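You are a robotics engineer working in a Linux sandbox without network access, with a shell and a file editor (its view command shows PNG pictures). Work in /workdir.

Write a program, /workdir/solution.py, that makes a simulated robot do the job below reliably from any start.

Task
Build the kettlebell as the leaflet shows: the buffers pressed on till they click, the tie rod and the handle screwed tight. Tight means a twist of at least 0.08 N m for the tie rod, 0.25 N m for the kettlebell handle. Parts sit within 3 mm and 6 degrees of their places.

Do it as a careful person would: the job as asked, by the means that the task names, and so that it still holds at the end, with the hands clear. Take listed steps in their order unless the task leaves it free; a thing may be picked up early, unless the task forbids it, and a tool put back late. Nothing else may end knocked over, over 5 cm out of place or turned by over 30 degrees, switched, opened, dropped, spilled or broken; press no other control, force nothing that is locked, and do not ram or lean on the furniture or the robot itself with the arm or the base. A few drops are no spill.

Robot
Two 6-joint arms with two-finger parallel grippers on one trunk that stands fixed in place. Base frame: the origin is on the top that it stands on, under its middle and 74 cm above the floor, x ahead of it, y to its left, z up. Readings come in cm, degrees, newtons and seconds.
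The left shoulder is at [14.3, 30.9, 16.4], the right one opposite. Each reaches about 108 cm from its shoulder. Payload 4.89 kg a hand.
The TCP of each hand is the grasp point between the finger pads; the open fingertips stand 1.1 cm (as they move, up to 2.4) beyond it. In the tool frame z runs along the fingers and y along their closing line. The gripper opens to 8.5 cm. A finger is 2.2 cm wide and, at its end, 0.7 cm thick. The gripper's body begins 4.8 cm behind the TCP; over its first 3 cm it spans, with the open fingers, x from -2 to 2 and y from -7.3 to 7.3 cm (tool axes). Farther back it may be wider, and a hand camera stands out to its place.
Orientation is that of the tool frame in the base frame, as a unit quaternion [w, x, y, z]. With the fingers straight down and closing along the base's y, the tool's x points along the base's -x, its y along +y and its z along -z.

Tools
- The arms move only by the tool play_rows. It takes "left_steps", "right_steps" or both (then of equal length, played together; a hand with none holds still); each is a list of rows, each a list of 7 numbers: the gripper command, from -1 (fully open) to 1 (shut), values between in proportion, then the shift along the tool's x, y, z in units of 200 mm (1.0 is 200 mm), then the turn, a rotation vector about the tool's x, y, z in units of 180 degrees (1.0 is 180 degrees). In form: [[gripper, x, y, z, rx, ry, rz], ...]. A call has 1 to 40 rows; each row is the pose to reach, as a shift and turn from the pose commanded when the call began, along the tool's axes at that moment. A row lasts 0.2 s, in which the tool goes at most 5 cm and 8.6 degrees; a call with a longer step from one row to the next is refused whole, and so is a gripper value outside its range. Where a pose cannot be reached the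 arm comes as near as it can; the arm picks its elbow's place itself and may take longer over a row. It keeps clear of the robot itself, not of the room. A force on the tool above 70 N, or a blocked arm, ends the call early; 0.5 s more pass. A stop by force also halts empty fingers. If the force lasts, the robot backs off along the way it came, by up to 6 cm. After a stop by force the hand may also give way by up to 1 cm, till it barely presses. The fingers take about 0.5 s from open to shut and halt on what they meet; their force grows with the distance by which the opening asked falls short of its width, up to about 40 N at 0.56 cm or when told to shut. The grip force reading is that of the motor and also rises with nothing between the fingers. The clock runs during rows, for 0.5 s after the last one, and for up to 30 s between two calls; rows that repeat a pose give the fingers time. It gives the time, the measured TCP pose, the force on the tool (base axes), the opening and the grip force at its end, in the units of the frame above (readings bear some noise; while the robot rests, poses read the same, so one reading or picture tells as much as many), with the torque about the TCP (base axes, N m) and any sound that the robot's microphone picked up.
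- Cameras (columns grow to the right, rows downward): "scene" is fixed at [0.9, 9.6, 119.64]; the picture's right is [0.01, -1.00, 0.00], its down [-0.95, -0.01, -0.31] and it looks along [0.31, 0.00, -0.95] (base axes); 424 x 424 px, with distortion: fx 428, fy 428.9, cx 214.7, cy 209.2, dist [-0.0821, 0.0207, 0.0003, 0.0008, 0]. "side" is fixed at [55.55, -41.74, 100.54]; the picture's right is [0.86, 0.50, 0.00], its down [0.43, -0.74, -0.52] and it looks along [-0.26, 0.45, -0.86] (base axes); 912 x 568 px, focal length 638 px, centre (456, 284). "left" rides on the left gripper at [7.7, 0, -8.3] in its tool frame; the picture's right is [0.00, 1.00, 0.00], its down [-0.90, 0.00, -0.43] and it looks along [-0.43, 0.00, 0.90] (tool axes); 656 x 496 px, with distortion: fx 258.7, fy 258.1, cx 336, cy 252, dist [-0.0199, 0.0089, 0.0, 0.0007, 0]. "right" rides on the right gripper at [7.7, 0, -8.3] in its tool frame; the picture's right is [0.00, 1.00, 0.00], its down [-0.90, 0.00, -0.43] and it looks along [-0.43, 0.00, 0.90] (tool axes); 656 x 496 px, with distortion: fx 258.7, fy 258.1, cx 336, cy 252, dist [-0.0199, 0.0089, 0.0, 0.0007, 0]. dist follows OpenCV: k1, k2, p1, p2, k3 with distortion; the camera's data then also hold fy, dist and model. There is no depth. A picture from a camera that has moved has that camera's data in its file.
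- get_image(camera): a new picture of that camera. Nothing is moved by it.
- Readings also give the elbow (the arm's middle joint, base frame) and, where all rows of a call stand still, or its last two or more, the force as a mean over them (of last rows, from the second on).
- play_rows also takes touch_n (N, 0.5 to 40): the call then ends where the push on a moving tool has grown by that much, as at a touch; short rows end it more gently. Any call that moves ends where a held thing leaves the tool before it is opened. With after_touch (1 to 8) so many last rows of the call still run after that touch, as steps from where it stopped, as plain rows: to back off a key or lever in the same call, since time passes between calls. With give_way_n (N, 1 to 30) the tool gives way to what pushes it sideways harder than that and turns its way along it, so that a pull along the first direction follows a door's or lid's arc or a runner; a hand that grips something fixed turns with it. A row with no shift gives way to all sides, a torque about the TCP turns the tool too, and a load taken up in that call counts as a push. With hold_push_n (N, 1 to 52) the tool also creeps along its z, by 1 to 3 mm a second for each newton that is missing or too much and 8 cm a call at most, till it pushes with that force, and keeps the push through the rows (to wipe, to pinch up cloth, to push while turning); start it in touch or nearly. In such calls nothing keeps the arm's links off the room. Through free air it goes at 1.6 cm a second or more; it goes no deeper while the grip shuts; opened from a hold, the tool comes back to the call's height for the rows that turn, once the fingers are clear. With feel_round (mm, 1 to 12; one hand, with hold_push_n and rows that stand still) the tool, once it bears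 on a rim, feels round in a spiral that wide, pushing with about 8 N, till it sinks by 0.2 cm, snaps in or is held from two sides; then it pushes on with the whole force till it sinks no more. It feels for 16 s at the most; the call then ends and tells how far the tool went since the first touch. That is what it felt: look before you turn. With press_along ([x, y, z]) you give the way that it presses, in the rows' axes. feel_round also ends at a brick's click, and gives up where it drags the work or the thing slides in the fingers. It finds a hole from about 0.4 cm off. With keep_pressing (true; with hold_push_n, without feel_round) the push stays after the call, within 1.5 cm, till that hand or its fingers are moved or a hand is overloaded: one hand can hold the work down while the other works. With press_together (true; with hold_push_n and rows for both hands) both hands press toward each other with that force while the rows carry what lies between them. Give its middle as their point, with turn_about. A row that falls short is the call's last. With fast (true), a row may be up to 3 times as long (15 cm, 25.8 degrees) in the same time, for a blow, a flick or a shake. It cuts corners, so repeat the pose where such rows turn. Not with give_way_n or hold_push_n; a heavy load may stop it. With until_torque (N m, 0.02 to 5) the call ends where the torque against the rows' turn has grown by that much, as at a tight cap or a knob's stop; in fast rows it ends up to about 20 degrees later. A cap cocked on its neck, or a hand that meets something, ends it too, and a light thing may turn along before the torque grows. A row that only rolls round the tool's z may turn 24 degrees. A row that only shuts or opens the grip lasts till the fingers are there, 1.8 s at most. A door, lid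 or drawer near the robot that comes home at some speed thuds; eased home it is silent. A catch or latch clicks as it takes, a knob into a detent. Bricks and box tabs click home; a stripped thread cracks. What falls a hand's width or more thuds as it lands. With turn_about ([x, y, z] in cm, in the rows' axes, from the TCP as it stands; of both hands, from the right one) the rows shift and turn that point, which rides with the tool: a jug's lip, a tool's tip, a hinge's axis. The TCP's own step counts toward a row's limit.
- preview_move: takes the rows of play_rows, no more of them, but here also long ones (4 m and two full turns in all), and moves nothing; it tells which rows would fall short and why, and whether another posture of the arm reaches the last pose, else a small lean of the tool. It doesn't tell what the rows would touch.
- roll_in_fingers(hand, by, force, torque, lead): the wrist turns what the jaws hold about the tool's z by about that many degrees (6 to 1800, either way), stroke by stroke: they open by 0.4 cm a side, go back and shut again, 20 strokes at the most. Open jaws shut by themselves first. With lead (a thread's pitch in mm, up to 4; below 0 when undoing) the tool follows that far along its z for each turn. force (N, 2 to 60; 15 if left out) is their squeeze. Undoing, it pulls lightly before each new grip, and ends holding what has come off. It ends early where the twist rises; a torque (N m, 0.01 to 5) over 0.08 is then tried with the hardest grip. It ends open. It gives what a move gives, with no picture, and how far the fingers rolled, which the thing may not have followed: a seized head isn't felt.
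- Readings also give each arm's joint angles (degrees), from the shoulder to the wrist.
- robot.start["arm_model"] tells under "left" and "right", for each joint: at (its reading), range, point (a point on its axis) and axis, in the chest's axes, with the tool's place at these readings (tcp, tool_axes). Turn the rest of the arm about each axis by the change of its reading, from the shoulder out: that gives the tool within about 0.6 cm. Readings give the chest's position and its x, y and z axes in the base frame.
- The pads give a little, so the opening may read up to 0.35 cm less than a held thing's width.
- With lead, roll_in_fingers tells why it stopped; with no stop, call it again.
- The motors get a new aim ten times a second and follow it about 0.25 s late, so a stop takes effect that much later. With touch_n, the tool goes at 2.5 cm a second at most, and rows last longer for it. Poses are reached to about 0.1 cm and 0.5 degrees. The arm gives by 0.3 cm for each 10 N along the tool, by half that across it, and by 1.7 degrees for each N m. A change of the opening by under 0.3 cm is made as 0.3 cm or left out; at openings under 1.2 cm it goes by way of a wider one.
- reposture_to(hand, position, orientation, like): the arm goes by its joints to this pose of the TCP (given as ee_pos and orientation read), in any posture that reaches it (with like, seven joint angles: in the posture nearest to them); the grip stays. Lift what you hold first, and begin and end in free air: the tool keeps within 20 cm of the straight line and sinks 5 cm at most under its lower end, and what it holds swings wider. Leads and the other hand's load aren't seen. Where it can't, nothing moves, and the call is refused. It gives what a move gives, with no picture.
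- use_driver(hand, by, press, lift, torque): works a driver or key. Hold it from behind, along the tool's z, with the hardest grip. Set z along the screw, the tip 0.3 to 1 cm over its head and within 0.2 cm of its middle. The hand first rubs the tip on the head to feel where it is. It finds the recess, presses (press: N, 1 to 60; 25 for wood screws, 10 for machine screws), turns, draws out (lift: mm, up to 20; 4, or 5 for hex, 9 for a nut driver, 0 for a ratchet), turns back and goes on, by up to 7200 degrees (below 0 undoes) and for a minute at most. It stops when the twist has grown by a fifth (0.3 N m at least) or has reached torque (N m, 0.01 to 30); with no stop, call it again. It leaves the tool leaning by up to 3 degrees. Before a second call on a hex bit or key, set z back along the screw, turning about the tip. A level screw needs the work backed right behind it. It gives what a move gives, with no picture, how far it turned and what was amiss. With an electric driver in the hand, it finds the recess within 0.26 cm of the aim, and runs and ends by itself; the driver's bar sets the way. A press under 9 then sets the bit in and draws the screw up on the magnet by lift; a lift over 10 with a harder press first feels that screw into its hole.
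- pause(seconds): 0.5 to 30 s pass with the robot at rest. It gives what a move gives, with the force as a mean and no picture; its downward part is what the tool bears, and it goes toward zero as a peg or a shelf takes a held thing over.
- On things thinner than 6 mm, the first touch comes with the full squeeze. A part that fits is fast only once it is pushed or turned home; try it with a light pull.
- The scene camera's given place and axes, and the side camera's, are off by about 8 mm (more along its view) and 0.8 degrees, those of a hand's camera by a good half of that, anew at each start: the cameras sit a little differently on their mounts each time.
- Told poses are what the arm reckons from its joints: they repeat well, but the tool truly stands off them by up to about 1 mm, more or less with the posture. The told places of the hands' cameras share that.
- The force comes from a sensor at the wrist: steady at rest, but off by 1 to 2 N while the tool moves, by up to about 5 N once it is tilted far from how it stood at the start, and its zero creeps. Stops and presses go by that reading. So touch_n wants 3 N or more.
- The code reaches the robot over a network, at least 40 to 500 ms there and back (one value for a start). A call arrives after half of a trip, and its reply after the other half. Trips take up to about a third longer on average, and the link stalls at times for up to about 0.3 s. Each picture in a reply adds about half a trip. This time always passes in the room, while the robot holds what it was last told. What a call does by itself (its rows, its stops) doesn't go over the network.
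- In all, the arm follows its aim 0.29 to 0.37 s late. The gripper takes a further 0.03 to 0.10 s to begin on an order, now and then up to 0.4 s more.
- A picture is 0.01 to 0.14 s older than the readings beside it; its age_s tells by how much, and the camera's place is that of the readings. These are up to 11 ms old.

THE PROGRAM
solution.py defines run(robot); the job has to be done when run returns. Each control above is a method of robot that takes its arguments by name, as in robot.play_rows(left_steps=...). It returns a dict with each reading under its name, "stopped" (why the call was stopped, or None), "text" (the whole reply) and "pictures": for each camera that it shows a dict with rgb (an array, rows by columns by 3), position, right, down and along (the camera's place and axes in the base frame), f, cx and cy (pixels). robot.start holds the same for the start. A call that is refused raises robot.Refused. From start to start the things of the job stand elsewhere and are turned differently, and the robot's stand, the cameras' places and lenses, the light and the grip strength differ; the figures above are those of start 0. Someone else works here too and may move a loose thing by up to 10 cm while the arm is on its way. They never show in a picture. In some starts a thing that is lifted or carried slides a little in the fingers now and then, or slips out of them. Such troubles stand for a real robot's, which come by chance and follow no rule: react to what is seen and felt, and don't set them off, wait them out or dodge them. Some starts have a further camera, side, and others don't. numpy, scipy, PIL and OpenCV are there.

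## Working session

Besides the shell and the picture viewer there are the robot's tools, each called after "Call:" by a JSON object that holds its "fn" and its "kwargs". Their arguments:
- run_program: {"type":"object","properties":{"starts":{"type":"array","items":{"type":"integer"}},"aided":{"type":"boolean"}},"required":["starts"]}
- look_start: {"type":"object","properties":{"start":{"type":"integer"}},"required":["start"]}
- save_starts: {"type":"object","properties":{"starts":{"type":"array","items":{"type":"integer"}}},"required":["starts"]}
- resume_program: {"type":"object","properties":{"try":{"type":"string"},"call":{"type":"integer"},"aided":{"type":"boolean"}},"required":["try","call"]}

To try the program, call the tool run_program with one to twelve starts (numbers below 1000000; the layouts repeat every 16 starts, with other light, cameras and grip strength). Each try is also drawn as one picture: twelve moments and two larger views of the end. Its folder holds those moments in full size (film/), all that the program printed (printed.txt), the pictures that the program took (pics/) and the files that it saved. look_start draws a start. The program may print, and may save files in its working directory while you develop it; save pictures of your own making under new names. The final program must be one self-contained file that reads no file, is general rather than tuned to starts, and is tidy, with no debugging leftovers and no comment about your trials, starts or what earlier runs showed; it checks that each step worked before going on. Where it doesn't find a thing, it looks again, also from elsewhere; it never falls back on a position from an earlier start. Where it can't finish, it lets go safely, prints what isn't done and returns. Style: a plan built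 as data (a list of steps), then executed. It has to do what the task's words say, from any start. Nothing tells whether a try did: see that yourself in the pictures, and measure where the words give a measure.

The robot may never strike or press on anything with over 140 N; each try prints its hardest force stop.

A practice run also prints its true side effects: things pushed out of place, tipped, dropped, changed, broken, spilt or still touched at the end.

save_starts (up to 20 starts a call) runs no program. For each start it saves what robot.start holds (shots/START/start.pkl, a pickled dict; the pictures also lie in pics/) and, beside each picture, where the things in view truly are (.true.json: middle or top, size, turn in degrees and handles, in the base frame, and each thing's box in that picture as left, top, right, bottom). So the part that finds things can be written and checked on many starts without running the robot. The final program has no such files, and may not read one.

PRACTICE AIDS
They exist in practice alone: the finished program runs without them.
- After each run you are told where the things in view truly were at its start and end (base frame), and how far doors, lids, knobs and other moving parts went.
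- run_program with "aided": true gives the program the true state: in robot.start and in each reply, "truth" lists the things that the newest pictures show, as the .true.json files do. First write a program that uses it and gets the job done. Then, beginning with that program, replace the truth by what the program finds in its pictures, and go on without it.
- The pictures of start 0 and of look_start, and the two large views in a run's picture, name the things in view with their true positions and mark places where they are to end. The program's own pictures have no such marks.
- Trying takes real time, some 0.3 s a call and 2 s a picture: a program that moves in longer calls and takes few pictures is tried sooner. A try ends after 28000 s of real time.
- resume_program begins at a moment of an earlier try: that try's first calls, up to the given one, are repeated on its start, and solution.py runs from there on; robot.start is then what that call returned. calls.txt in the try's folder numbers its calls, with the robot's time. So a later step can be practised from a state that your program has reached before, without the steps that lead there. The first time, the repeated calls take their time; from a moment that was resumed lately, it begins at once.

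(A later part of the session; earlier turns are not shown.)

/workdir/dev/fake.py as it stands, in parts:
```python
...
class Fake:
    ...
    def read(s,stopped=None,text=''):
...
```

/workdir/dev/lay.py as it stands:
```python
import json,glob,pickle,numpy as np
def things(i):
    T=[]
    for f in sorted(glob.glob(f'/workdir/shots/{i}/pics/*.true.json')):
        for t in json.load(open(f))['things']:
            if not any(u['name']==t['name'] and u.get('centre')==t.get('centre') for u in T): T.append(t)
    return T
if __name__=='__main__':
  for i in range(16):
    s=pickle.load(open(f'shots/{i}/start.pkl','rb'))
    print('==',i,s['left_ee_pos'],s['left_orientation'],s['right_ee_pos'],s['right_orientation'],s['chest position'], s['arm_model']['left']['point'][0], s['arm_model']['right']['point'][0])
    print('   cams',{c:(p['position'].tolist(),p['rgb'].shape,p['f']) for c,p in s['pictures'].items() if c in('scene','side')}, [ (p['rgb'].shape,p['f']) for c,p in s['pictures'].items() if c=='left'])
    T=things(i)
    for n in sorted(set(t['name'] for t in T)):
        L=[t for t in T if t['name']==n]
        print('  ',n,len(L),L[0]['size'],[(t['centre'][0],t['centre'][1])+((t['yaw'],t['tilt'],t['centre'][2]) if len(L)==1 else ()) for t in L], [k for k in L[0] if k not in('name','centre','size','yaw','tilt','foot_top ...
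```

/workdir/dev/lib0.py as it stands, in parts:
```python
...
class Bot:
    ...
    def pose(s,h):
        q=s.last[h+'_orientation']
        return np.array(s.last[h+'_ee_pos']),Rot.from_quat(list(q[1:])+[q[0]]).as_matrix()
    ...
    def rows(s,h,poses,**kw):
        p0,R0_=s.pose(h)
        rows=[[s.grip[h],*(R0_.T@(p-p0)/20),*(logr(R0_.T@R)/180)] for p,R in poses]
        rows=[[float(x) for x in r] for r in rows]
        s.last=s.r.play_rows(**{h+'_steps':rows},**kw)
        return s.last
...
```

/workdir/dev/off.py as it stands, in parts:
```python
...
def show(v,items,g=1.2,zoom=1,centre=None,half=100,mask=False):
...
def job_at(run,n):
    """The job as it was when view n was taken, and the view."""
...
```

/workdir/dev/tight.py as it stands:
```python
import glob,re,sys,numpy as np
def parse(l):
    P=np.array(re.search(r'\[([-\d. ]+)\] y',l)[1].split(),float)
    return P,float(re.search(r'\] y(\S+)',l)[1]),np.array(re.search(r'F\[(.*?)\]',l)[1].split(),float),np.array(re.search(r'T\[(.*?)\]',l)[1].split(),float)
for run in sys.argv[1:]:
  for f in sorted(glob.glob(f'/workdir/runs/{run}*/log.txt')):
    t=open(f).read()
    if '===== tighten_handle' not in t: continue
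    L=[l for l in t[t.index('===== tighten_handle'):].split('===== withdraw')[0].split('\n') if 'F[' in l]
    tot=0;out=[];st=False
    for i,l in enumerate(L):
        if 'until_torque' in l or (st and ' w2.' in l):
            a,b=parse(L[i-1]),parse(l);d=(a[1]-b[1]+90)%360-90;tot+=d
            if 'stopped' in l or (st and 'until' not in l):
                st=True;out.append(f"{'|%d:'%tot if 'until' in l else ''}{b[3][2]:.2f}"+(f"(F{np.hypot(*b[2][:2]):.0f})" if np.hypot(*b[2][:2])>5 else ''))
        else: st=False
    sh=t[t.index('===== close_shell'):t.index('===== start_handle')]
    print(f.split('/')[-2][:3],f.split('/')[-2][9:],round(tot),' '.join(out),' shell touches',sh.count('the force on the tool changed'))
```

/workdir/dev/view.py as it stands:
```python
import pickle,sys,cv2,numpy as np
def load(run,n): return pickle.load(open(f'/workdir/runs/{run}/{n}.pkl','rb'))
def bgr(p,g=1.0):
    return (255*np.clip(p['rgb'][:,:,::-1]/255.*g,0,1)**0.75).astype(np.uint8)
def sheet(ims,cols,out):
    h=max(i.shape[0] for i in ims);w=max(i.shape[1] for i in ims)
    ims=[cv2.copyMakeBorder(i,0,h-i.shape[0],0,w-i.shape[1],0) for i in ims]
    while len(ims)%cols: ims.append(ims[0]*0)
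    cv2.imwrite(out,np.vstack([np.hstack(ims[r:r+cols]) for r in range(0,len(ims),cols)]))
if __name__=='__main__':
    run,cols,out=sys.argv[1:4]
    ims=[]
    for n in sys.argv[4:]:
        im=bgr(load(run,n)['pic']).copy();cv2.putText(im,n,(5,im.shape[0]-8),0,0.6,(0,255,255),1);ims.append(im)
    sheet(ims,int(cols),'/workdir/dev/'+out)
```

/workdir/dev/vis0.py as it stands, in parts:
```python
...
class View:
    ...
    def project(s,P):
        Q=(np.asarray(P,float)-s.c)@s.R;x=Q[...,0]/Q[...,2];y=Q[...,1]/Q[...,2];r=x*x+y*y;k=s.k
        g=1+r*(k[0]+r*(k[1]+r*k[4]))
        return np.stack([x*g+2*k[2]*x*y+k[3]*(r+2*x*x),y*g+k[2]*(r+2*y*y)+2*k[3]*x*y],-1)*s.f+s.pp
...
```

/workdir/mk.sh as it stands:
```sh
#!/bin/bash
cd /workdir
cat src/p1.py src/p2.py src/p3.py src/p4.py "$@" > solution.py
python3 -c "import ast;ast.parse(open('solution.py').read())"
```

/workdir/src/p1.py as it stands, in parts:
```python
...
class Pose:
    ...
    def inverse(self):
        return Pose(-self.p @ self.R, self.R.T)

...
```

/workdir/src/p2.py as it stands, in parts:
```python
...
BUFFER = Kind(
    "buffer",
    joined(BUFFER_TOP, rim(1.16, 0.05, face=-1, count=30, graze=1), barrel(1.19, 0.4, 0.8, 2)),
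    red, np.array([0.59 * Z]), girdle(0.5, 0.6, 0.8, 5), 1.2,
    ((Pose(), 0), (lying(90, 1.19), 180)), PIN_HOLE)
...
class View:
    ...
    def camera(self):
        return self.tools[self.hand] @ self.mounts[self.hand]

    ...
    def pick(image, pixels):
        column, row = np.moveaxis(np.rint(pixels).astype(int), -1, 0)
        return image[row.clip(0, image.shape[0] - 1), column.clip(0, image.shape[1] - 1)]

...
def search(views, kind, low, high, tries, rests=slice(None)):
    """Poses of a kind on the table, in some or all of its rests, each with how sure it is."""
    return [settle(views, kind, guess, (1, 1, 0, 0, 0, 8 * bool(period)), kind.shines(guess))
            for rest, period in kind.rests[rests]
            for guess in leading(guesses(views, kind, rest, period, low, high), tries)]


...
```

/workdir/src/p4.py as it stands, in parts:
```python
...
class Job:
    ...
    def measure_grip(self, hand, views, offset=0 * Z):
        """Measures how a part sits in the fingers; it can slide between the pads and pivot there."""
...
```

Call:
{"fn": "run_program", "kwargs": {"starts": [95,97]}}

```text
start 95: the program ran to its end; ended at 1222 s after 552 calls; force stops 0; side effects: none; picture: runs/048_start95/film.png
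truly, at the start (base frame, cm): kettlebell base middle [35.3, 10.7, 3.3], turned -90.0 degrees; weight carrier middle [40.2, 29.4, 2.8], turned -65.0 degrees; steel weight middle [37.1, 52.2, 3.8], turned -65.0 degrees; steel weight middle [15.4, 30.6, 3.8], turned 79.0 degrees; steel weight middle [29.4, 60.2, 3.8], turned -169.0 degrees; steel weight middle [44.0, 58.8, 3.8], turned 51.0 degrees; steel weight middle [48.7, 43.1, 3.8], turned -50.0 degrees; steel weight middle [28.6, 23.3, 3.8], turned 119.0 degrees; top shell middle [43.6, -24.4, 5.0], turned 122.0 degrees; rubber buffer middle [21.9, 40.1, 0.6], turned -145.0 degrees; rubber buffer middle [37.1, -5.6, 0.6], turned 81.0 degrees; rubber buffer middle [45.4, -2.3, 0.6], turned -164.0 degrees; rubber buffer middle [25.8, -1.3, 0.6], turned -145.0 degrees; rubber buffer middle [23.5, 5.0, 0.6], turned -17.0 degrees; rubber buffer middle [13.0, 8.7, 0.6], turned 37.0 degrees; tie rod middle [30.5, -3.5, 8.2], turned -90.0 degrees
truly, at the end (base frame, cm): kettlebell base middle [35.3, 10.7, 3.3], turned -91.0 degrees; weight carrier middle [35.3, 10.6, 5.2], turned -91.0 degrees; steel weight middle [31.8, 12.8, 6.2], turned 176.0 degrees; steel weight middle [31.7, 8.7, 6.2], turned 117.0 degrees; steel weight middle [35.2, 6.6, 6.2], turned 51.0 degrees; steel weight middle [38.9, 12.6, 6.2], turned -136.0 degrees; steel weight middle [35.4, 14.7, 6.2], turned -165.0 degrees; top shell middle [35.3, 10.7, 10.9], turned -149.0 degrees; rubber buffer middle [35.2, 6.6, 9.9], turned -84.0 degrees; rubber buffer middle [31.7, 8.7, 9.9], turned 170.0 degrees; rubber buffer middle [38.9, 12.6, 9.9], turned 135.0 degrees; rubber buffer middle [38.8, 8.5, 9.9], turned -42.0 degrees; rubber buffer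 middle [31.8, 12.8, 9.9], turned -17.0 degrees; rubber buffer middle [35.4, 14.7, 9.9], turned 34.0 degrees; tie rod middle [35.3, 10.7, 9.2], turned -84.0 degrees; kettlebell handle middle [35.3, 10.7, 21.5], turned 133.0 degrees
The kettlebell is built.
calls 552 cpu 36

start 97: the program ran to its end; ended at 1288 s after 561 calls; force stops 0; side effects: none; picture: runs/048_start97/film.png
truly, at the start (base frame, cm): kettlebell base middle [38.0, 4.0, 3.3], turned -75.0 degrees; weight carrier middle [39.3, 22.7, 2.8], turned -84.0 degrees; steel weight middle [38.5, 56.4, 3.8], turned 38.0 degrees; steel weight middle [49.5, 40.4, 3.8], turned -144.0 degrees; steel weight middle [26.7, 20.4, 3.8], turned 114.0 degrees; steel weight middle [43.7, 47.8, 3.8], turned -131.0 degrees; steel weight middle [31.0, 47.0, 3.8], turned 157.0 degrees; steel weight middle [12.2, 8.9, 3.8], turned 105.0 degrees; top shell middle [38.5, -22.7, 5.0], turned -119.0 degrees; rubber buffer middle [28.2, 34.7, 0.6], turned 148.0 degrees; rubber buffer middle [10.3, 18.0, 0.6], turned -119.0 degrees; rubber buffer middle [18.9, 8.0, 0.6], turned -132.0 degrees; rubber buffer middle [18.5, -3.2, 0.6], turned 151.0 degrees; rubber buffer middle [5.4, -17.8, 0.6], turned -116.0 degrees; rubber buffer middle [22.6, -31.9, 0.6], turned 157.0 degrees; tie rod middle [30.5, -8.5, 8.2], turned -90.0 degrees
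truly, at the end (base frame, cm): kettlebell base middle [38.0, 4.0, 3.3], turned -75.0 degrees; weight carrier middle [37.9, 4.0, 5.2], turned -74.0 degrees; steel weight middle [41.9, 3.0, 6.2], turned 24.0 degrees; steel weight middle [40.9, 6.9, 6.2], turned 112.0 degrees; steel weight middle [34.0, 5.0, 6.2], turned -166.0 degrees; steel weight middle [35.1, 1.1, 6.2], turned -172.0 degrees; steel weight middle [39.1, 0.0, 6.2], turned 100.0 degrees; steel weight middle [36.9, 7.9, 6.2], turned 46.0 degrees; top shell middle [38.0, 4.0, 10.9], turned -129.0 degrees; rubber buffer middle [39.1, 0.0, 9.9], turned 160.0 degrees; rubber buffer middle [35.1, 1.1, 9.9], turned -173.0 degrees; rubber buffer middle [36.9, 7.9, 9.9], turned 139.0 degrees; rubber buffer middle [40.9, 6.9, 9.9], turned -117.0 degrees; rubber buffer middle [34.0, 5.0, 9.9], turned 113.0 degrees; tie rod middle [38.0, 4.0, 9.2], turned -43.0 degrees; kettlebell handle middle [38.0, 4.0, 21.5], turned -161.0 degrees
Trying again: the part slipped out of the fingers
The kettlebell is built.
calls 561 cpu 39
```

```bash
cd /workdir; python3 dev/dig.py 048; python3 dev/tight.py 048; python3 - <<'E'
import glob,re,numpy as np,collections
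S=collections.defaultdict(list)
for f in sorted(glob.glob('/workdir/runs/04[3-8]*/log.txt')):
    L=open(f).read().split('\n')
    for i,l in enumerate(L):
        if l.strip().startswith('> measure_grip'):
            s=[float(re.search(r'sup (\S+)',m)[1]) for m in L[i+1:i+7] if 'sup' in m]
            k=re.search(r'=\s+([a-z ]+)<',L[i+7])
            if k and len(s)==6: S[k[1]].append((max(np.array(s)-[0,.1,.1,.05,.05,.05]),f.split('/')[-2],l.split()[-1]))
for k,v in S.items():
    v.sort();print(k,len(v),np.percentile([x[0] for x in v],[0,1,5,50]).round(2),[(round(float(a),2),b,c) for a,b,c in v[:6]])
E
cat dev/off.py
```

```text
## 048_start95
   insert_carrier #75 t145 L 2r {'hold_push_n': 10, 'feel_round': 4} [35.23 10.74  8.11] y29.4 l0.4 w2.56 row 2 (left hand): it sank and bears again, or is h
       left joints allow a turn about the tool's z of: [230.0, -110.0] | the left tool went since the first touch: [-0.04, -0.05, -1.99] | stopped in row 2 (left hand): it sank and bears again, or is held from two sides; the commanded pose is now the measured on
   heights -0.02 0.01 0.07 -0.01 0.05 0.09 0.01 0.17 0.13 0.16 0.16 0.16 0.15 -0.15 | before click 0.3 16.5 1.2 1.1 24.2 1.1 | noway 4 | survey calls 57
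## 048_start97
   insert_weight (4) #166 t314 L 6r  [31.09 46.99 18.5 ] y0.2 l0.1 w0.0 row 6 (left hand): LEFT
   insert_weight (4) ! Setback the part slipped out of the fingers | after #166
      > look_round [31.09 46.99 18.5 ]
   heights 0.04 0.02 -0.06 0.07 0.05 0.01 0.04 0.18 0.15 0.12 0.16 0.13 0.16 -0.13 | before click 17.9 26.7 19.2 16.6 16. 22.5 | noway 2 | survey calls 58
048 95 943 |928:-0.21 0.30 0.34 0.34 0.42 0.44  shell touches 0
048 97 946 |932:-0.28 0.36 0.39 0.43 0.43 0.48  shell touches 0
carrier 63 [0.73 0.73 0.75 0.83] [(0.73, '043_start78', '[v29]'), (0.73, '044_start87', '[v27]'), (0.74, '044_start85', '[v27]'), (0.75, '043_start78', '[v27]'), (0.75, '044_start79', '[v29]'), (0.76, '047_start100', '[v27]')]
weight 348 [0.54 0.57 0.62 0.7 ] [(0.54, '044_start85', '[v36]'), (0.57, '043_start75', '[v48]'), (0.57, '043_start83', '[v31]'), (0.57, '047_start104', '[v43]'), (0.58, '044_start92', '[v44]'), (0.6, '043_start72', '[v44]')]
buffer 332 [0.3  0.39 0.42 0.57] [(0.3, '043_start83', '[v68]'), (0.33, '048_start97', '[v66]'), (0.39, '043_start72', '[v64]'), (0.39, '043_start79', '[v57]'), (0.39, '043_start80', '[v59]'), (0.39, '044_start92', '[v72]')]
tie rod 55 [0.61 0.61 0.67 0.81] [(0.61, '043_start75', '[v84]'), (0.61, '047_start104', '[v82]'), (0.67, '043_start72', '[v83]'), (0.67, '043_start75', '[v83]'), (0.68, '044_start86', '[v90]'), (0.69, '047_start104', '[v81]')]
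shell 54 [0.7  0.72 0.75 0.83] [(0.7, '047_start104', '[v85]'), (0.74, '043_start83', '[v84]'), (0.75, '044_start84', '[v86]'), (0.75, '044_start86', '[v94]'), (0.75, '047_start96', '[v91]'), (0.77, '044_start92', '[v92]')]
handle 54 [0.4  0.42 0.46 0.64] [(0.4, '043_start81', 'v103]'), (0.44, '044_start91', 'v91]'), (0.45, '043_start72', 'v92]'), (0.46, '043_start78', 'v94]'), (0.46, '044_start94', 'v98]'), (0.46, '047_start104', 'v91]')]
import sys,glob,pickle,time;sys.path.insert(0,'/workdir/dev')
exec(''.join(open(f'/workdir/src/{p}.py').read() for p in('p1','p2','p3','p4')))
from lay import things
from view import sheet
np.set_printoptions(precision=3,suppress=True,linewidth=200)
def rd_pose(r,h):
    w,*xyz=r[h+'_orientation'];return Pose(r[h+'_ee_pos'],Rotation.from_quat([*xyz,w]).as_matrix())
def cam_pose(p): return Pose(p['position'],Rotation.from_matrix(np.c_[p['right'],p['down'],p['along']]).as_matrix())
NOM=Pose((7.68,0,-8.31),turn([0,-25.49,0])@about(2,90))
def mkview(f,mounts,hand=None):
    d=pickle.load(open(f,'rb'));r=d['read'];h=hand or d['hand']
    tools={k:rd_pose(r,k) for k in HANDS}
    scr=np.vstack([MAST]+[arm_balls(k,np.delete(r[k+'_joint angles'],2),np.vstack([PALM,finger_balls(r[k+'_width'])]))[0] for k in HANDS])
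    v=View(d['pic'],h,tools,mounts).behind(scr);v.name=f.split('/')[-1][:-4];v.read=r;v.pic=d['pic'];return v
def survey(s):
    run=f'/workdir/runs/{"015" if s<8 else "016"}_start{s}';mounts={h:NOM for h in HANDS}
    return {v.name:v for v in (mkview(f,mounts) for f in sorted(glob.glob(run+'/[rl]*.pkl')))},mounts
def show(v,items,g=1.2,zoom=1,centre=None,half=100,mask=False):
    im=v.image
    if mask: im=im.copy();m=cv2.resize((v.depth<1e5).astype(np.uint8),None,fx=4,fy=4,interpolation=0)[:496,:656]>0;im[m,0]+=60
    o=np.zeros(2) if centre is None else v.project(v.camera.inverse()@np.array(centre,float))[0]-half
    size=(int(656*zoom),int(496*zoom)) if centre is None else (int(2*half*zoom),)*2
    im=cv2.warpAffine(im,np.array([[zoom,0,-o[0]*zoom],[0,zoom,-o[1]*zoom]],float),size,flags=cv2.INTER_CUBIC)
    im=(255*np.clip(im[:,:,::-1]/255*g,0,1)**0.7).astype(np.uint8).copy()
    for outline,pose in items:
        px,n,seen=v.trace(outline,pose);off,found=v.edges(px,n,1.5)
        for q,ok in zip((px[seen]-o)*zoom,(found&(abs(off)<.8))[seen]): cv2.circle(im,(int(round(q[0])),int(round(q[1]))),1 if zoom>1.5 else 0,(0,255,0) if ok else (0,0,255),-1)
    cv2.putText(im,getattr(v,'name',''),(3,14),0,0.5,(0,255,255),1)
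    return im
def cal(s):
    V,M=survey(s)
    for h,(p,R) in pickle.load(open('/workdir/dev/mounts.pkl','rb'))[s].items(): M[h]=Pose(p,R)
    return V,M
NAMES={'base':'kettlebell base','carrier':'weight carrier','weight':'steel weight','buffer':'rubber buffer','tie rod':'tie rod','shell':'top shell','handle':'handle'}
KINDS={k.name:k for k in MANNERS}
def job_at(run,n):
    """The job as it was when view n was taken, and the view."""
    run=glob.glob(f'/workdir/runs/{run}*')[0];d=pickle.load(open(f'{run}/v{n}.pkl','rb'));s=d['state']
    class R: start=d['read']
    job=Job(R);P=lambda p:p and Pose(*p)
    job.base,job.block=P(s['base']),P(s['block']);job.mover.room=Room(*s['room']);job.mover.floor=s['floor']
    job.loose=[Thing(KINDS[k],P(p)) for k,p in s['loose']];job.built=[Thing(KINDS[k],P(p)) for k,p in s['built']]
    for h,(k,p) in s['held'].items(): job.hold(h,Thing(KINDS[k],P(p)))
    job.mounts.update({h:P(m) for h,m in s['mounts'].items()})
    return job,mkview(f'{run}/v{n}.pkl',job.mounts)
```

```bash
cd /workdir/dev && cat > q1.py <<'E'
from off import *
import re
ims=[]
for run in ('048_start95','048_start97','043_start83'):
    L=open(f'/workdir/runs/{run}/log.txt').read().split('\n');out=[]
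    for i,l in enumerate(L):
        if l.strip().startswith('> measure_grip') and 'buffer<' in L[i+7]:
            s=[float(re.search(r'sup (\S+)',m)[1]) for m in L[i+1:i+7]]
            n=int(l.split()[-1][2:-1]);job,v=job_at(run,n);h=v.hand
            job.measure_grip(h,[v]);P=job.arms.pose(h)@job.held[h].pose
            c=v.pick(v.colours,v.project(v.camera.inverse()@(P@BUFFER.middle))[0])
            out.append(f"v{n}:{s[0]:.2f}/{(c[0]-5)/max(c[1:]):.1f}")
            if s[0]<0.47 and len(ims)<8: ims.append(show(v,[(BUFFER.outline,P)],zoom=3,centre=P@BUFFER.middle,half=55))
    print(run,*out)
ims+= [ims[0]*0]*(-len(ims)%4)
cv2.imwrite('held_buffers.png',np.vstack([np.hstack(ims[i:i+4]) for i in range(0,len(ims),4)]))
E
python3 q1.py
```

```text
048_start95 v57:0.46/2.1 v58:0.56/2.6 v61:0.46/3.3 v62:0.62/2.6 v65:0.43/2.4 v66:0.65/2.5 v69:0.46/2.3 v70:0.68/2.4 v75:0.46/2.3 v76:0.68/2.5 v81:0.46/2.4 v82:0.69/2.4
048_start97 v62:0.48/2.3 v63:0.69/2.3 v66:0.33/2.7 v67:0.67/2.4 v70:0.48/2.2 v71:0.69/2.1 v74:0.40/2.5 v75:0.69/2.5 v78:0.48/2.4 v79:0.73/2.3 v84:0.52/2.3 v85:0.71/2.3
043_start83 v56:0.43/2.4 v57:0.70/2.4 v60:0.48/2.4 v61:0.63/2.8 v64:0.48/2.1 v65:0.69/2.2 v68:0.30/2.3 v69:0.50/2.5 v72:0.46/2.9 v73:0.68/2.6 v76:0.48/2.5 v77:0.54/2.4
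```

View /workdir/dev/held_buffers.png

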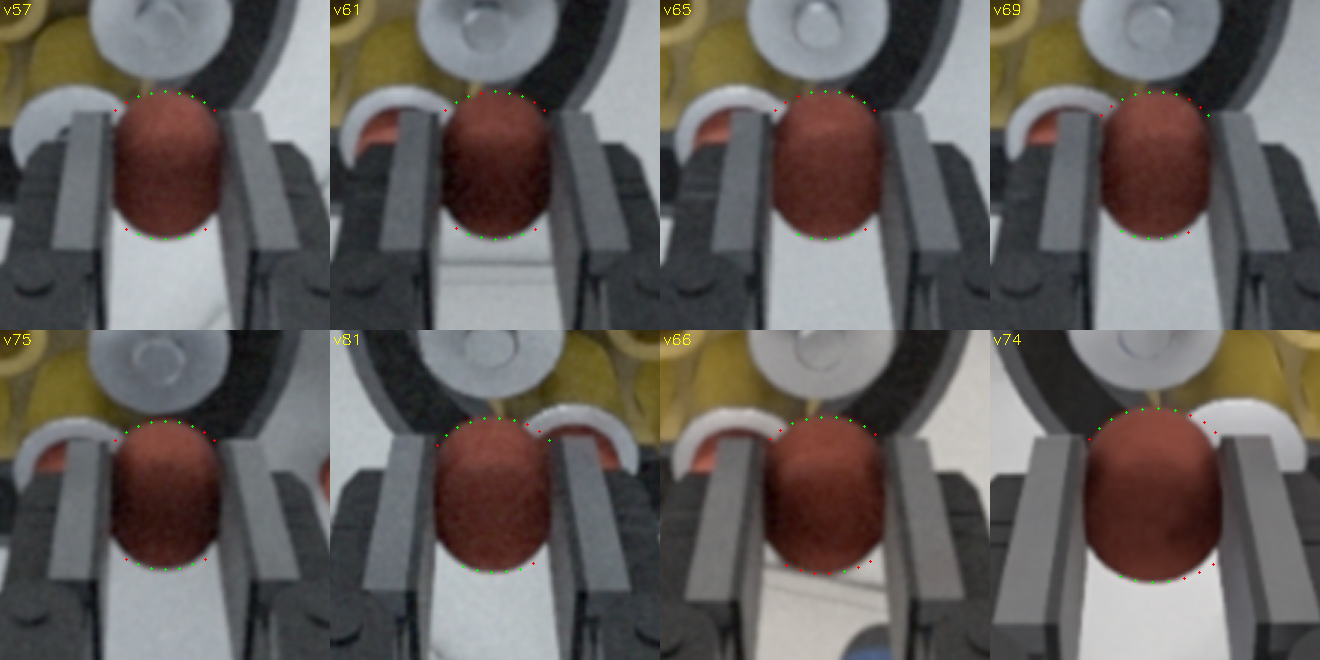

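```bash
cd /workdir && mkdir -p dev/src_v5 && cp src/*.py dev/src_v5/ && ./mk.sh && wc solution.py && awk 'length>110' solution.py | wc -l; grep -nE "DEV HOOK|pickle|open\(|truth|\.true|time\.|os\.|import " solution.py; echo; grep -n "print(" solution.py; echo; grep -nE "#" solution.py | grep -v -- "-----" | sed -E 's/^([0-9]+):.*#/\1 #/'; python3 -m pyflakes solution.py 2>&1 | head; python3 - <<'E'
import ast,re,collections
s=open('/workdir/solution.py').read();t=ast.parse(s)
names=[n.name for n in ast.walk(t) if isinstance(n,(ast.FunctionDef,ast.ClassDef))]
names+=[x.id for n in t.body if isinstance(n,ast.Assign) for g in n.targets for x in ast.walk(g) if isinstance(x,ast.Name)]
print('unused:',[n for n in set(names) if len(re.findall(r'\b'+n+r'\b',s))<2])
E
md5sum solution.py
```

```text
 2025 11882 96503 solution.py
0
7:import contextlib
8:import copy
9:import itertools
10:import math
11:import re
12:from dataclasses import dataclass, replace
14:import cv2
15:import numpy as np
16:from scipy import ndimage
17:from scipy.spatial.distance import cdist
18:from scipy.spatial.transform import Rotation

1987:                print("Trying again:", caught)
2021:        print("The kettlebell is built.")
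2023:        print(f"Stopped: {reason}. Not done: " + "; ".join(name for name, *_ in steps))

137 # of the right arm; the left one is its mirror image
273 # An outline maps places of an eye (..., 1, 3) to points on a part's contours,
274 # their tangents, and whether they face the eye; all in the part's own frame.
405 # tells the pixels that have its colour
406 # points inside it
407 # balls that cover it
408 # it stays within this of its z axis
409 # how it can rest, best first, each with the turn that brings it round
410 # the outline that tells its two ends apart
411 # lines across which its brightness changes, which show best when it lies
431 # how much speaks for its ends being this way round
703 # one picture may miss it
798 # the fits that were heard to click home, less those that popped off again
932 # chance adds up to the whim to a way's merit
1084 # the height at which it is held
1085 # between the fingers
1086 # they open by this much more to take it,
1087 # and by this much more to leave it in the assembly
1088 # the height of its foot in the assembly
1089 # from this far over its seat on, it may touch
1090 # it is held this far over its seat, and this far aside, to look at the seat
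1092 # the heights at which it is taken across when it lies
1093 # the heights of pairs of faces by which it can be taken when it lies
1202 # each survey looks from other sides than the last
1205 # places where things were not as they had seemed
1206 # tool poses at which a grip failed
1207 # places where a part left the fingers
1208 # the hand that could not get to the next seat
1209 # the held part that touched too early when it was to be put down
1210 # how much surer than other finds a weight has to be that lies far from these
1211 # how far they have been turned
1327 # it is hollow, and may perch there
1434 # it may only seem so from here
1460 # it lies between the knuckles
1476 # it hangs by its thread
1937 # the whole kettlebell may have slid
1973 # what bars the way may not truly be there
python3.13: No module named pyflakes
unused: ['__matmul__']
cf8ac368faec51c3ded50ba35bcf700b  solution.py
```

Call:
{"fn": "run_program", "kwargs": {"starts": [107,108,109,110,111,112]}}

```text
start 107: the program ran to its end; ended at 1183 s after 562 calls; force stops 0; side effects: none; picture: runs/049_start107/film.png
truly, at the start (base frame, cm): kettlebell base middle [34.4, 11.2, 3.3], turned 175.0 degrees; weight carrier middle [28.5, 31.2, 2.8], turned -73.0 degrees; steel weight middle [16.3, 51.1, 3.8], turned -110.0 degrees; steel weight middle [35.4, 44.0, 3.8], turned 52.0 degrees; steel weight middle [32.7, 58.6, 3.8], turned -125.0 degrees; steel weight middle [32.0, 49.8, 3.8], turned -95.0 degrees; steel weight middle [51.5, 43.7, 3.8], turned 173.0 degrees; steel weight middle [23.0, -4.5, 3.8], turned 90.0 degrees; top shell middle [43.8, -32.4, 5.0], turned 112.0 degrees; rubber buffer middle [12.7, 10.9, 0.6], turned -158.0 degrees;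 rubber buffer middle [45.5, -10.4, 0.6], turned -176.0 degrees; rubber buffer middle [17.4, 29.5, 0.6], turned -152.0 degrees; rubber buffer middle [40.9, -7.8, 0.6], turned 11.0 degrees; rubber buffer middle [37.3, -0.7, 0.6], turned 72.0 degrees; rubber buffer middle [48.1, 5.0, 0.6], turned -30.0 degrees; tie rod middle [30.5, -3.5, 8.2], turned -90.0 degrees
truly, at the end (base frame, cm): kettlebell base middle [34.5, 11.2, 3.3], turned 175.0 degrees; weight carrier middle [34.5, 11.2, 5.2], turned -64.0 degrees; steel weight middle [36.2, 7.6, 6.2], turned -97.0 degrees; steel weight middle [32.7, 15.0, 6.2], turned -54.0 degrees; steel weight middle [30.4, 11.6, 6.2], turned 146.0 degrees; steel weight middle [38.6, 10.9, 6.2], turned -99.0 degrees; steel weight middle [36.8, 14.6, 6.2], turned 81.0 degrees; steel weight middle [32.1, 7.9, 6.2], turned 179.0 degrees; top shell middle [34.5, 11.3, 10.9], turned 104.0 degrees; rubber buffer middle [36.8, 14.6, 9.9], turned -115.0 degrees; rubber buffer middle [32.1, 7.9, 9.9], turned 152.0 degrees; rubber buffer middle [32.7, 15.0, 9.9], turned -140.0 degrees; rubber buffer middle [30.4, 11.6, 9.9], turned -71.0 degrees; rubber buffer middle [36.2, 7.6, 9.9], turned -157.0 degrees; rubber buffer middle [38.6, 10.9, 9.9], turned 57.0 degrees; tie rod middle [34.5, 11.2, 9.2], turned -77.0 degrees
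Trying again: the part slipped out of the fingers
The kettlebell is built.

start 108: the program ran to its end; ended at 1191 s after 543 calls; force stops 0; side effects: none; picture: runs/049_start108/film.png
truly, at the start (base frame, cm): kettlebell base middle [41.0, -5.6, 3.3], turned -90.0 degrees; weight carrier middle [48.6, 31.1, 2.8], turned -175.0 degrees; steel weight middle [19.1, 36.2, 3.8], turned -160.0 degrees; steel weight middle [26.7, 44.4, 3.8], turned 172.0 degrees; steel weight middle [24.8, 18.4, 3.8], turned -21.0 degrees; steel weight middle [34.1, 33.0, 3.8], turned 57.0 degrees; steel weight middle [24.3, 11.0, 3.8], turned -54.0 degrees; steel weight middle [27.8, -1.4, 3.8], turned 108.0 degrees; top shell middle [41.5, -30.0, 5.0], turned -90.0 degrees; rubber buffer middle [25.1, -9.6, 0.6], turned 7.0 degrees; rubber buffer middle [24.9, -24.3, 0.6], turned -104.0 degrees; rubber buffer middle [25.7, 3.9, 0.6], turned -100.0 degrees; rubber buffer middle [31.1, 8.0, 0.6], turned 10.0 degrees; rubber buffer middle [40.7, -46.2, 0.6], turned -161.0 degrees; rubber buffer middle [17.6, -3.3, 0.6], turned -109.0 degrees; tie rod middle [30.5, -18.5, 8.2], turned -90.0 degrees
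truly, at the end (base frame, cm): kettlebell base middle [41.0, -5.6, 3.3], turned -90.0 degrees; steel weight middle [44.5, -7.7, 6.2], turned 110.0 degrees; steel weight middle [41.0, -9.7, 6.2], turned -127.0 degrees; steel weight middle [37.4, -3.6, 6.2], turned 41.0 degrees; steel weight middle [41.0, -1.5, 6.2], turned -113.0 degrees; steel weight middle [44.5, -3.6, 6.2], turned 48.0 degrees; top shell middle [41.0, -5.6, 10.9], turned -90.0 degrees; rubber buffer middle [37.4, -7.7, 9.9], turned 72.0 degrees; rubber buffer middle [44.5, -7.7, 9.9], turned -135.0 degrees; rubber buffer middle [44.5, -3.6, 9.9], turned -40.0 degrees; rubber buffer middle [41.0, -1.5, 9.9], turned 39.0 degrees; rubber buffer middle [41.0, -9.7, 9.9], turned -41.0 degrees; rubber buffer middle [37.4, -3.6, 9.9], turned -98.0 degrees; tie rod middle [41.0, -5.6, 9.2], turned -80.0 degrees; kettlebell handle middle [41.0, -5.6, 21.5], turned 113.0 degrees; leaflet middle [61.3, 0.5, 13.3], turned -91.0 degrees
The kettlebell is built.

start 109: the program ran to its end; ended at 1328 s after 574 calls; force stops 0; side effects: none; picture: runs/049_start109/film.png
truly, at the start (base frame, cm): kettlebell base middle [31.0, 3.6, 3.3], turned 89.0 degrees; weight carrier middle [40.0, 21.1, 2.8], turned 86.0 degrees; steel weight middle [42.9, 32.6, 3.8], turned 114.0 degrees; steel weight middle [52.5, 44.7, 3.8], turned -104.0 degrees; steel weight middle [35.4, 39.2, 3.8], turned -33.0 degrees; steel weight middle [28.0, 17.7, 3.8], turned -145.0 degrees; steel weight middle [25.9, 39.0, 3.8], turned 96.0 degrees; steel weight middle [16.3, 16.7, 3.8], turned 134.0 degrees; top shell middle [41.5, -25.0, 5.0], turned -90.0 degrees; rubber buffer middle [29.2, 31.5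, 0.6], turned -7.0 degrees; rubber buffer middle [17.4, 6.6, 0.6], turned -90.0 degrees; rubber buffer middle [6.4, -16.3, 0.6], turned -156.0 degrees; rubber buffer middle [23.2, -8.2, 0.6], turned -101.0 degrees; rubber buffer middle [22.8, -15.0, 0.6], turned -25.0 degrees; rubber buffer middle [44.3, 1.7, 0.6], turned -155.0 degrees; tie rod middle [30.5, -13.5, 8.2], turned -90.0 degrees
truly, at the end (base frame, cm): kettlebell base middle [31.1, 3.6, 3.3], turned 89.0 degrees; weight carrier middle [31.1, 3.6, 5.2], turned 89.0 degrees; steel weight middle [27.6, 5.7, 6.2], turned 129.0 degrees; steel weight middle [34.6, 1.5, 6.2], turned -173.0 degrees; steel weight middle [27.5, 1.6, 6.2], turned -152.0 degrees; steel weight middle [34.7, 5.6, 6.2], turned -143.0 degrees; steel weight middle [31.0, -0.5, 6.2], turned 98.0 degrees; steel weight middle [31.2, 7.7, 6.2], turned -167.0 degrees; top shell middle [31.0, 3.6, 10.9], turned -91.0 degrees; rubber buffer middle [34.7, 5.6, 9.9], turned -73.0 degrees; rubber buffer middle [31.2, 7.7, 9.9], turned -46.0 degrees; rubber buffer middle [34.6, 1.5, 9.9], turned 50.0 degrees; rubber buffer middle [27.6, 5.7, 9.9], turned -56.0 degrees; rubber buffer middle [31.0, -0.5, 9.9], turned 19.0 degrees; rubber buffer middle [27.5, 1.6, 9.9], turned -80.0 degrees; tie rod middle [31.1, 3.6, 9.2], turned -92.0 degrees
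Trying again: the fingers missed the carrier
The kettlebell is built.

start 110: the program ran to its end; ended at 1399 s after 546 calls; force stops 0; side effects: none; picture: runs/049_start110/film.png
truly, at the start (base frame, cm): kettlebell base middle [37.3, -3.2, 3.3], turned 177.0 degrees; weight carrier middle [34.0, 16.7, 2.8], turned 12.0 degrees; steel weight middle [36.7, 42.9, 3.8], turned 151.0 degrees; steel weight middle [34.9, 33.4, 3.8], turned 157.0 degrees; steel weight middle [26.5, 31.5, 3.8], turned 10.0 degrees; steel weight middle [48.1, 22.5, 3.8], turned 171.0 degrees; steel weight middle [9.1, 9.8, 3.8], turned -2.0 degrees; steel weight middle [22.5, -18.3, 3.8], turned -130.0 degrees; top shell middle [41.5, -30.0, 5.0], turned -90.0 degrees; rubber buffer middle [17.7, 8.8, 0.6], turned -87.0 degrees; rubber buffer middle [36.7, -15.0, 0.6], turned 108.0 degrees; rubber buffer middle [15.2, 2.8, 0.6], turned -123.0 degrees; rubber buffer middle [27.9, -38.7, 0.6], turned -111.0 degrees; rubber buffer middle [13.3, -11.1, 0.6], turned 119.0 degrees; rubber buffer middle [34.6, -42.3, 0.6], turned -34.0 degrees; tie rod middle [30.5, -18.5, 8.2], turned -90.0 degrees
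truly, at the end (base frame, cm): kettlebell base middle [37.3, -3.2, 3.3], turned 176.0 degrees; weight carrier middle [37.3, -3.2, 5.2], turned -3.0 degrees; steel weight middle [39.2, -6.9, 6.2], turned 137.0 degrees; steel weight middle [41.4, -3.4, 6.2], turned 66.0 degrees; steel weight middle [35.1, -6.6, 6.2], turned 59.0 degrees; steel weight middle [39.6, 0.2, 6.2], turned -26.0 degrees; top shell middle [37.3, -3.2, 10.9], turned -81.0 degrees; rubber buffer middle [41.4, -3.4, 9.9], turned -74.0 degrees; rubber buffer middle [35.1, -6.6, 9.9], turned 6.0 degrees; rubber buffer middle [39.2, -6.9, 9.9], turned 115.0 degrees; rubber buffer middle [33.2, -3.0, 9.9], turned -38.0 degrees; rubber buffer middle [39.6, 0.2, 9.9], turned -158.0 degrees; rubber buffer middle [35.5, 0.4, 9.9], turned -41.0 degrees; tie rod middle [37.3, -3.2, 9.2], turned -87.0 degrees; kettlebell handle middle [37.3, -3.2, 21.5], turned -167.0 degrees; leaflet middle [61.3, -4.4, 13.3], turned -90.0 degrees
The kettlebell is built.

start 111: the program ran to its end; ended at 1246 s after 567 calls; force stops 0; side effects: none; picture: runs/049_start111/film.png
truly, at the start (base frame, cm): kettlebell base middle [35.3, 10.7, 3.3], turned -90.0 degrees; weight carrier middle [40.2, 29.4, 2.8], turned -65.0 degrees; steel weight middle [37.1, 52.2, 3.8], turned -65.0 degrees; steel weight middle [15.4, 30.6, 3.8], turned 79.0 degrees; steel weight middle [29.4, 60.2, 3.8], turned -169.0 degrees; steel weight middle [44.0, 58.8, 3.8], turned 51.0 degrees; steel weight middle [48.7, 43.1, 3.8], turned -50.0 degrees; steel weight middle [28.6, 23.3, 3.8], turned 119.0 degrees; top shell middle [43.6, -24.4, 5.0], turned 122.0 degrees; rubber buffer middle [21.9, 40.1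, 0.6], turned -145.0 degrees; rubber buffer middle [37.1, -5.6, 0.6], turned 81.0 degrees; rubber buffer middle [45.4, -2.3, 0.6], turned -164.0 degrees; rubber buffer middle [25.8, -1.3, 0.6], turned -145.0 degrees; rubber buffer middle [23.5, 5.0, 0.6], turned -17.0 degrees; rubber buffer middle [13.0, 8.7, 0.6], turned 37.0 degrees; tie rod middle [30.5, -3.5, 8.2], turned -90.0 degrees
truly, at the end (base frame, cm): kettlebell base middle [35.4, 10.8, 3.3], turned -91.0 degrees; weight carrier middle [35.4, 10.9, 5.2], turned -92.0 degrees; steel weight middle [31.9, 13.0, 6.2], turned 174.0 degrees; steel weight middle [38.8, 8.7, 6.2], turned 3.0 degrees; steel weight middle [31.8, 8.9, 6.2], turned 114.0 degrees; steel weight middle [35.2, 6.8, 6.2], turned 50.0 degrees; steel weight middle [39.0, 12.8, 6.2], turned -137.0 degrees; steel weight middle [35.5, 14.9, 6.2], turned -167.0 degrees; top shell middle [35.3, 10.7, 10.9], turned -180.0 degrees; rubber buffer middle [35.2, 6.8, 9.9], turned -85.0 degrees; rubber buffer middle [31.8, 8.9, 9.9], turned 80.0 degrees; rubber buffer middle [39.0, 12.8, 9.9], turned 136.0 degrees; rubber buffer middle [38.8, 8.7, 9.9], turned 136.0 degrees; rubber buffer middle [35.5, 14.9, 9.9], turned -78.0 degrees; rubber buffer middle [31.9, 13.0, 9.9], turned 96.0 degrees; tie rod middle [35.4, 10.8, 9.2], turned -82.0 degrees
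The kettlebell is built.

start 112: the program ran to its end; ended at 1367 s after 610 calls; force stops 0; side effects: none; picture: runs/049_start112/film.png
truly, at the start (base frame, cm): kettlebell base middle [28.9, 9.8, 3.3], turned 11.0 degrees; weight carrier middle [35.7, 37.5, 2.8], turned -114.0 degrees; steel weight middle [9.7, 13.5, 3.8], turned -171.0 degrees; steel weight middle [7.4, 28.4, 3.8], turned -151.0 degrees; steel weight middle [21.2, 46.7, 3.8], turned -27.0 degrees; steel weight middle [33.4, 49.7, 3.8], turned 128.0 degrees; steel weight middle [25.1, 24.8, 3.8], turned -177.0 degrees; steel weight middle [38.6, 56.5, 3.8], turned -100.0 degrees; top shell middle [36.4, -18.4, 5.0], turned -88.0 degrees; rubber buffer middle [43.0, 17.4, 0.6], turned 137.0 degrees; rubber buffer middle [19.0, -8.2, 0.6], turned -120.0 degrees; rubber buffer middle [37.5, -4.5, 0.6], turned 34.0 degrees; rubber buffer middle [12.5, -2.8, 0.6], turned 15.0 degrees; rubber buffer middle [13.8, 4.4, 0.6], turned -145.0 degrees; rubber buffer middle [44.9, 6.4, 0.6], turned -37.0 degrees; tie rod middle [30.5, -3.5, 8.2], turned -90.0 degrees
truly, at the end (base frame, cm): kettlebell base middle [28.9, 9.8, 3.3], turned 11.0 degrees; weight carrier middle [28.9, 9.8, 5.2], turned -109.0 degrees; steel weight middle [24.9, 9.0, 6.2], turned -69.0 degrees; steel weight middle [31.6, 6.7, 6.2], turned 161.0 degrees; steel weight middle [26.2, 12.9, 6.2], turned -8.0 degrees; steel weight middle [32.9, 10.6, 6.2], turned -120.0 degrees; steel weight middle [30.2, 13.7, 6.2], turned 137.0 degrees; top shell middle [29.0, 9.9, 10.9], turned -106.0 degrees; rubber buffer middle [24.9, 9.0, 9.9], turned 164.0 degrees; rubber buffer middle [30.2, 13.7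, 9.9], turned -33.0 degrees; rubber buffer middle [26.2, 12.9, 9.9], turned 54.0 degrees; rubber buffer middle [27.5, 5.9, 9.9], turned 116.0 degrees; rubber buffer middle [31.6, 6.7, 9.9], turned 108.0 degrees; rubber buffer middle [32.9, 10.6, 9.9], turned 31.0 degrees; tie rod middle [28.9, 9.8, 9.2], turned -102.0 degrees; kettlebell handle middle [28.9, 9.8, 21.5], turned -27.0 degrees
Trying again: the fingers missed the buffer
The kettlebell is built.
```

```bash
cd /workdir && md5sum solution.py && ls runs | tail -8 && ls runs/049_start107 runs/049_start107/film && tail -12 runs/049_start107/calls.txt | cut -c1-220
```

```text
cf8ac368faec51c3ded50ba35bcf700b  solution.py
048_start95
048_start97
049_start107
049_start108
049_start109
049_start110
049_start111
049_start112
runs/049_start107:
calls.txt
film
film.png
pics
printed.txt
solution.py

runs/049_start107/film:
00_0s.png
01_38s.png
02_71s.png
03_139s.png
04_194s.png
05_273s.png
06_377s.png
07_530s.png
08_698s.png
09_905s.png
10_1060s.png
11_1183s.png
551 1164.5 s preview_move
552 1168.2 s play_rows
553 1170.1 s play_rows
554 1172.9 s play_rows
555 1174.0 s play_rows
556 1175.1 s play_rows
557 1176.2 s play_rows
558 1177.3 s play_rows
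559 1178.6 s play_rows
560 1180.1 s play_rows
561 1181.6 s play_rows
562 1183.2 s play_rows
```

View /workdir/runs/049_start107/film.png

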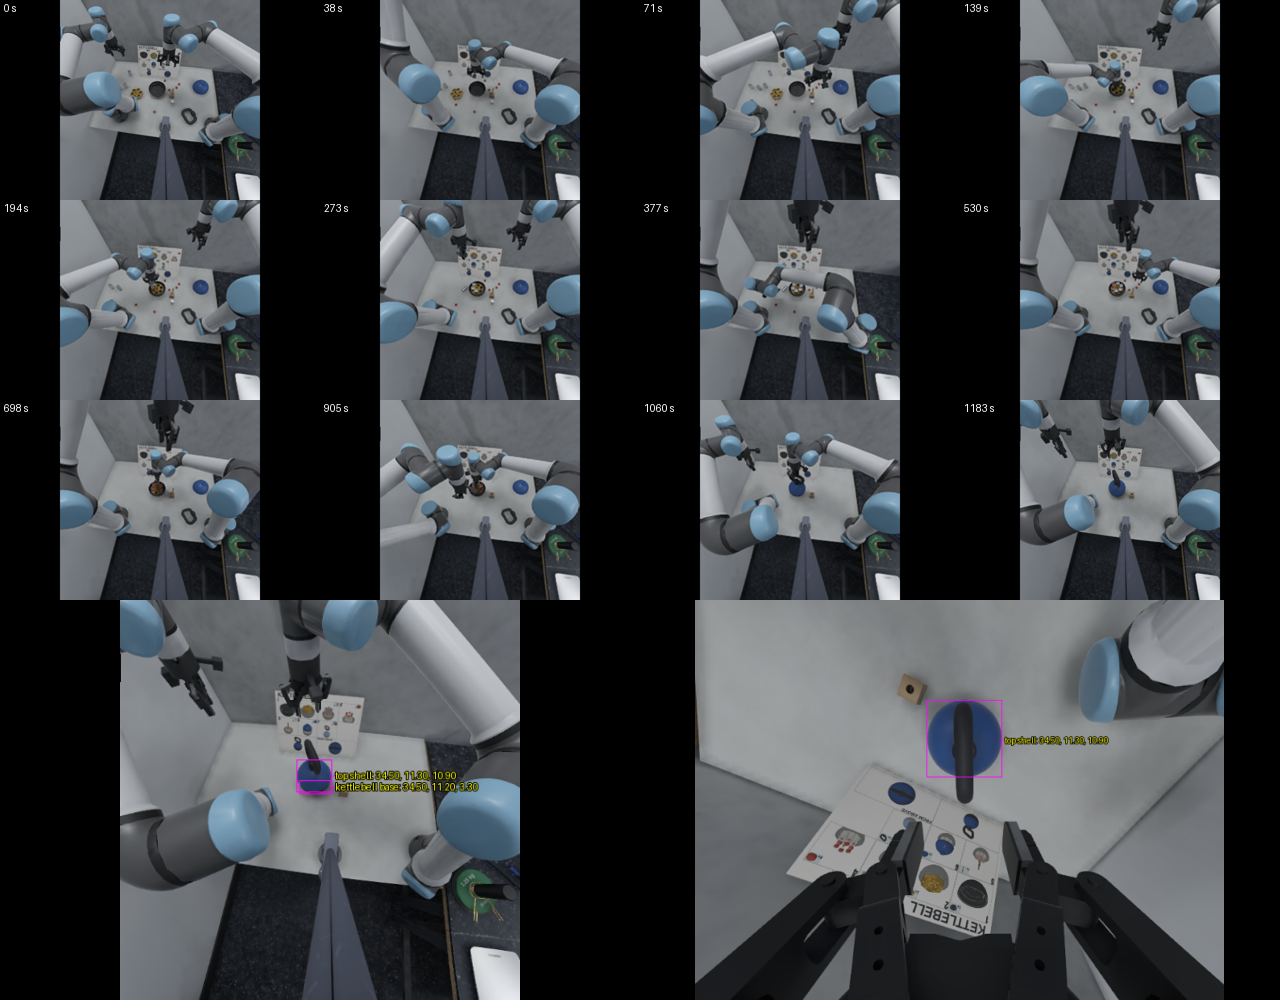

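```bash
cd /workdir && cat > dev/ends.py <<'E'
import sys,cv2,numpy as np
out,*runs=sys.argv[1:];rows=[]
for r in runs:
    im=cv2.imread(f'/workdir/runs/{r}/film.png')[600:]
    im=np.ascontiguousarray(im[:,im.max(axis=(0,2))>0])
    im=cv2.resize(im,(900,380));cv2.putText(im,r,(5,372),0,0.7,(255,255,255),2);rows.append(im)
rows+=[rows[0]*0]*(len(rows)%2)
cv2.imwrite(out,np.vstack([np.hstack(rows[i:i+2]) for i in range(0,len(rows),2)]))
E
python3 dev/ends.py dev/ends_049.png 049_start108 049_start109 049_start110 049_start111 049_start112
```

```text
(no output)
```

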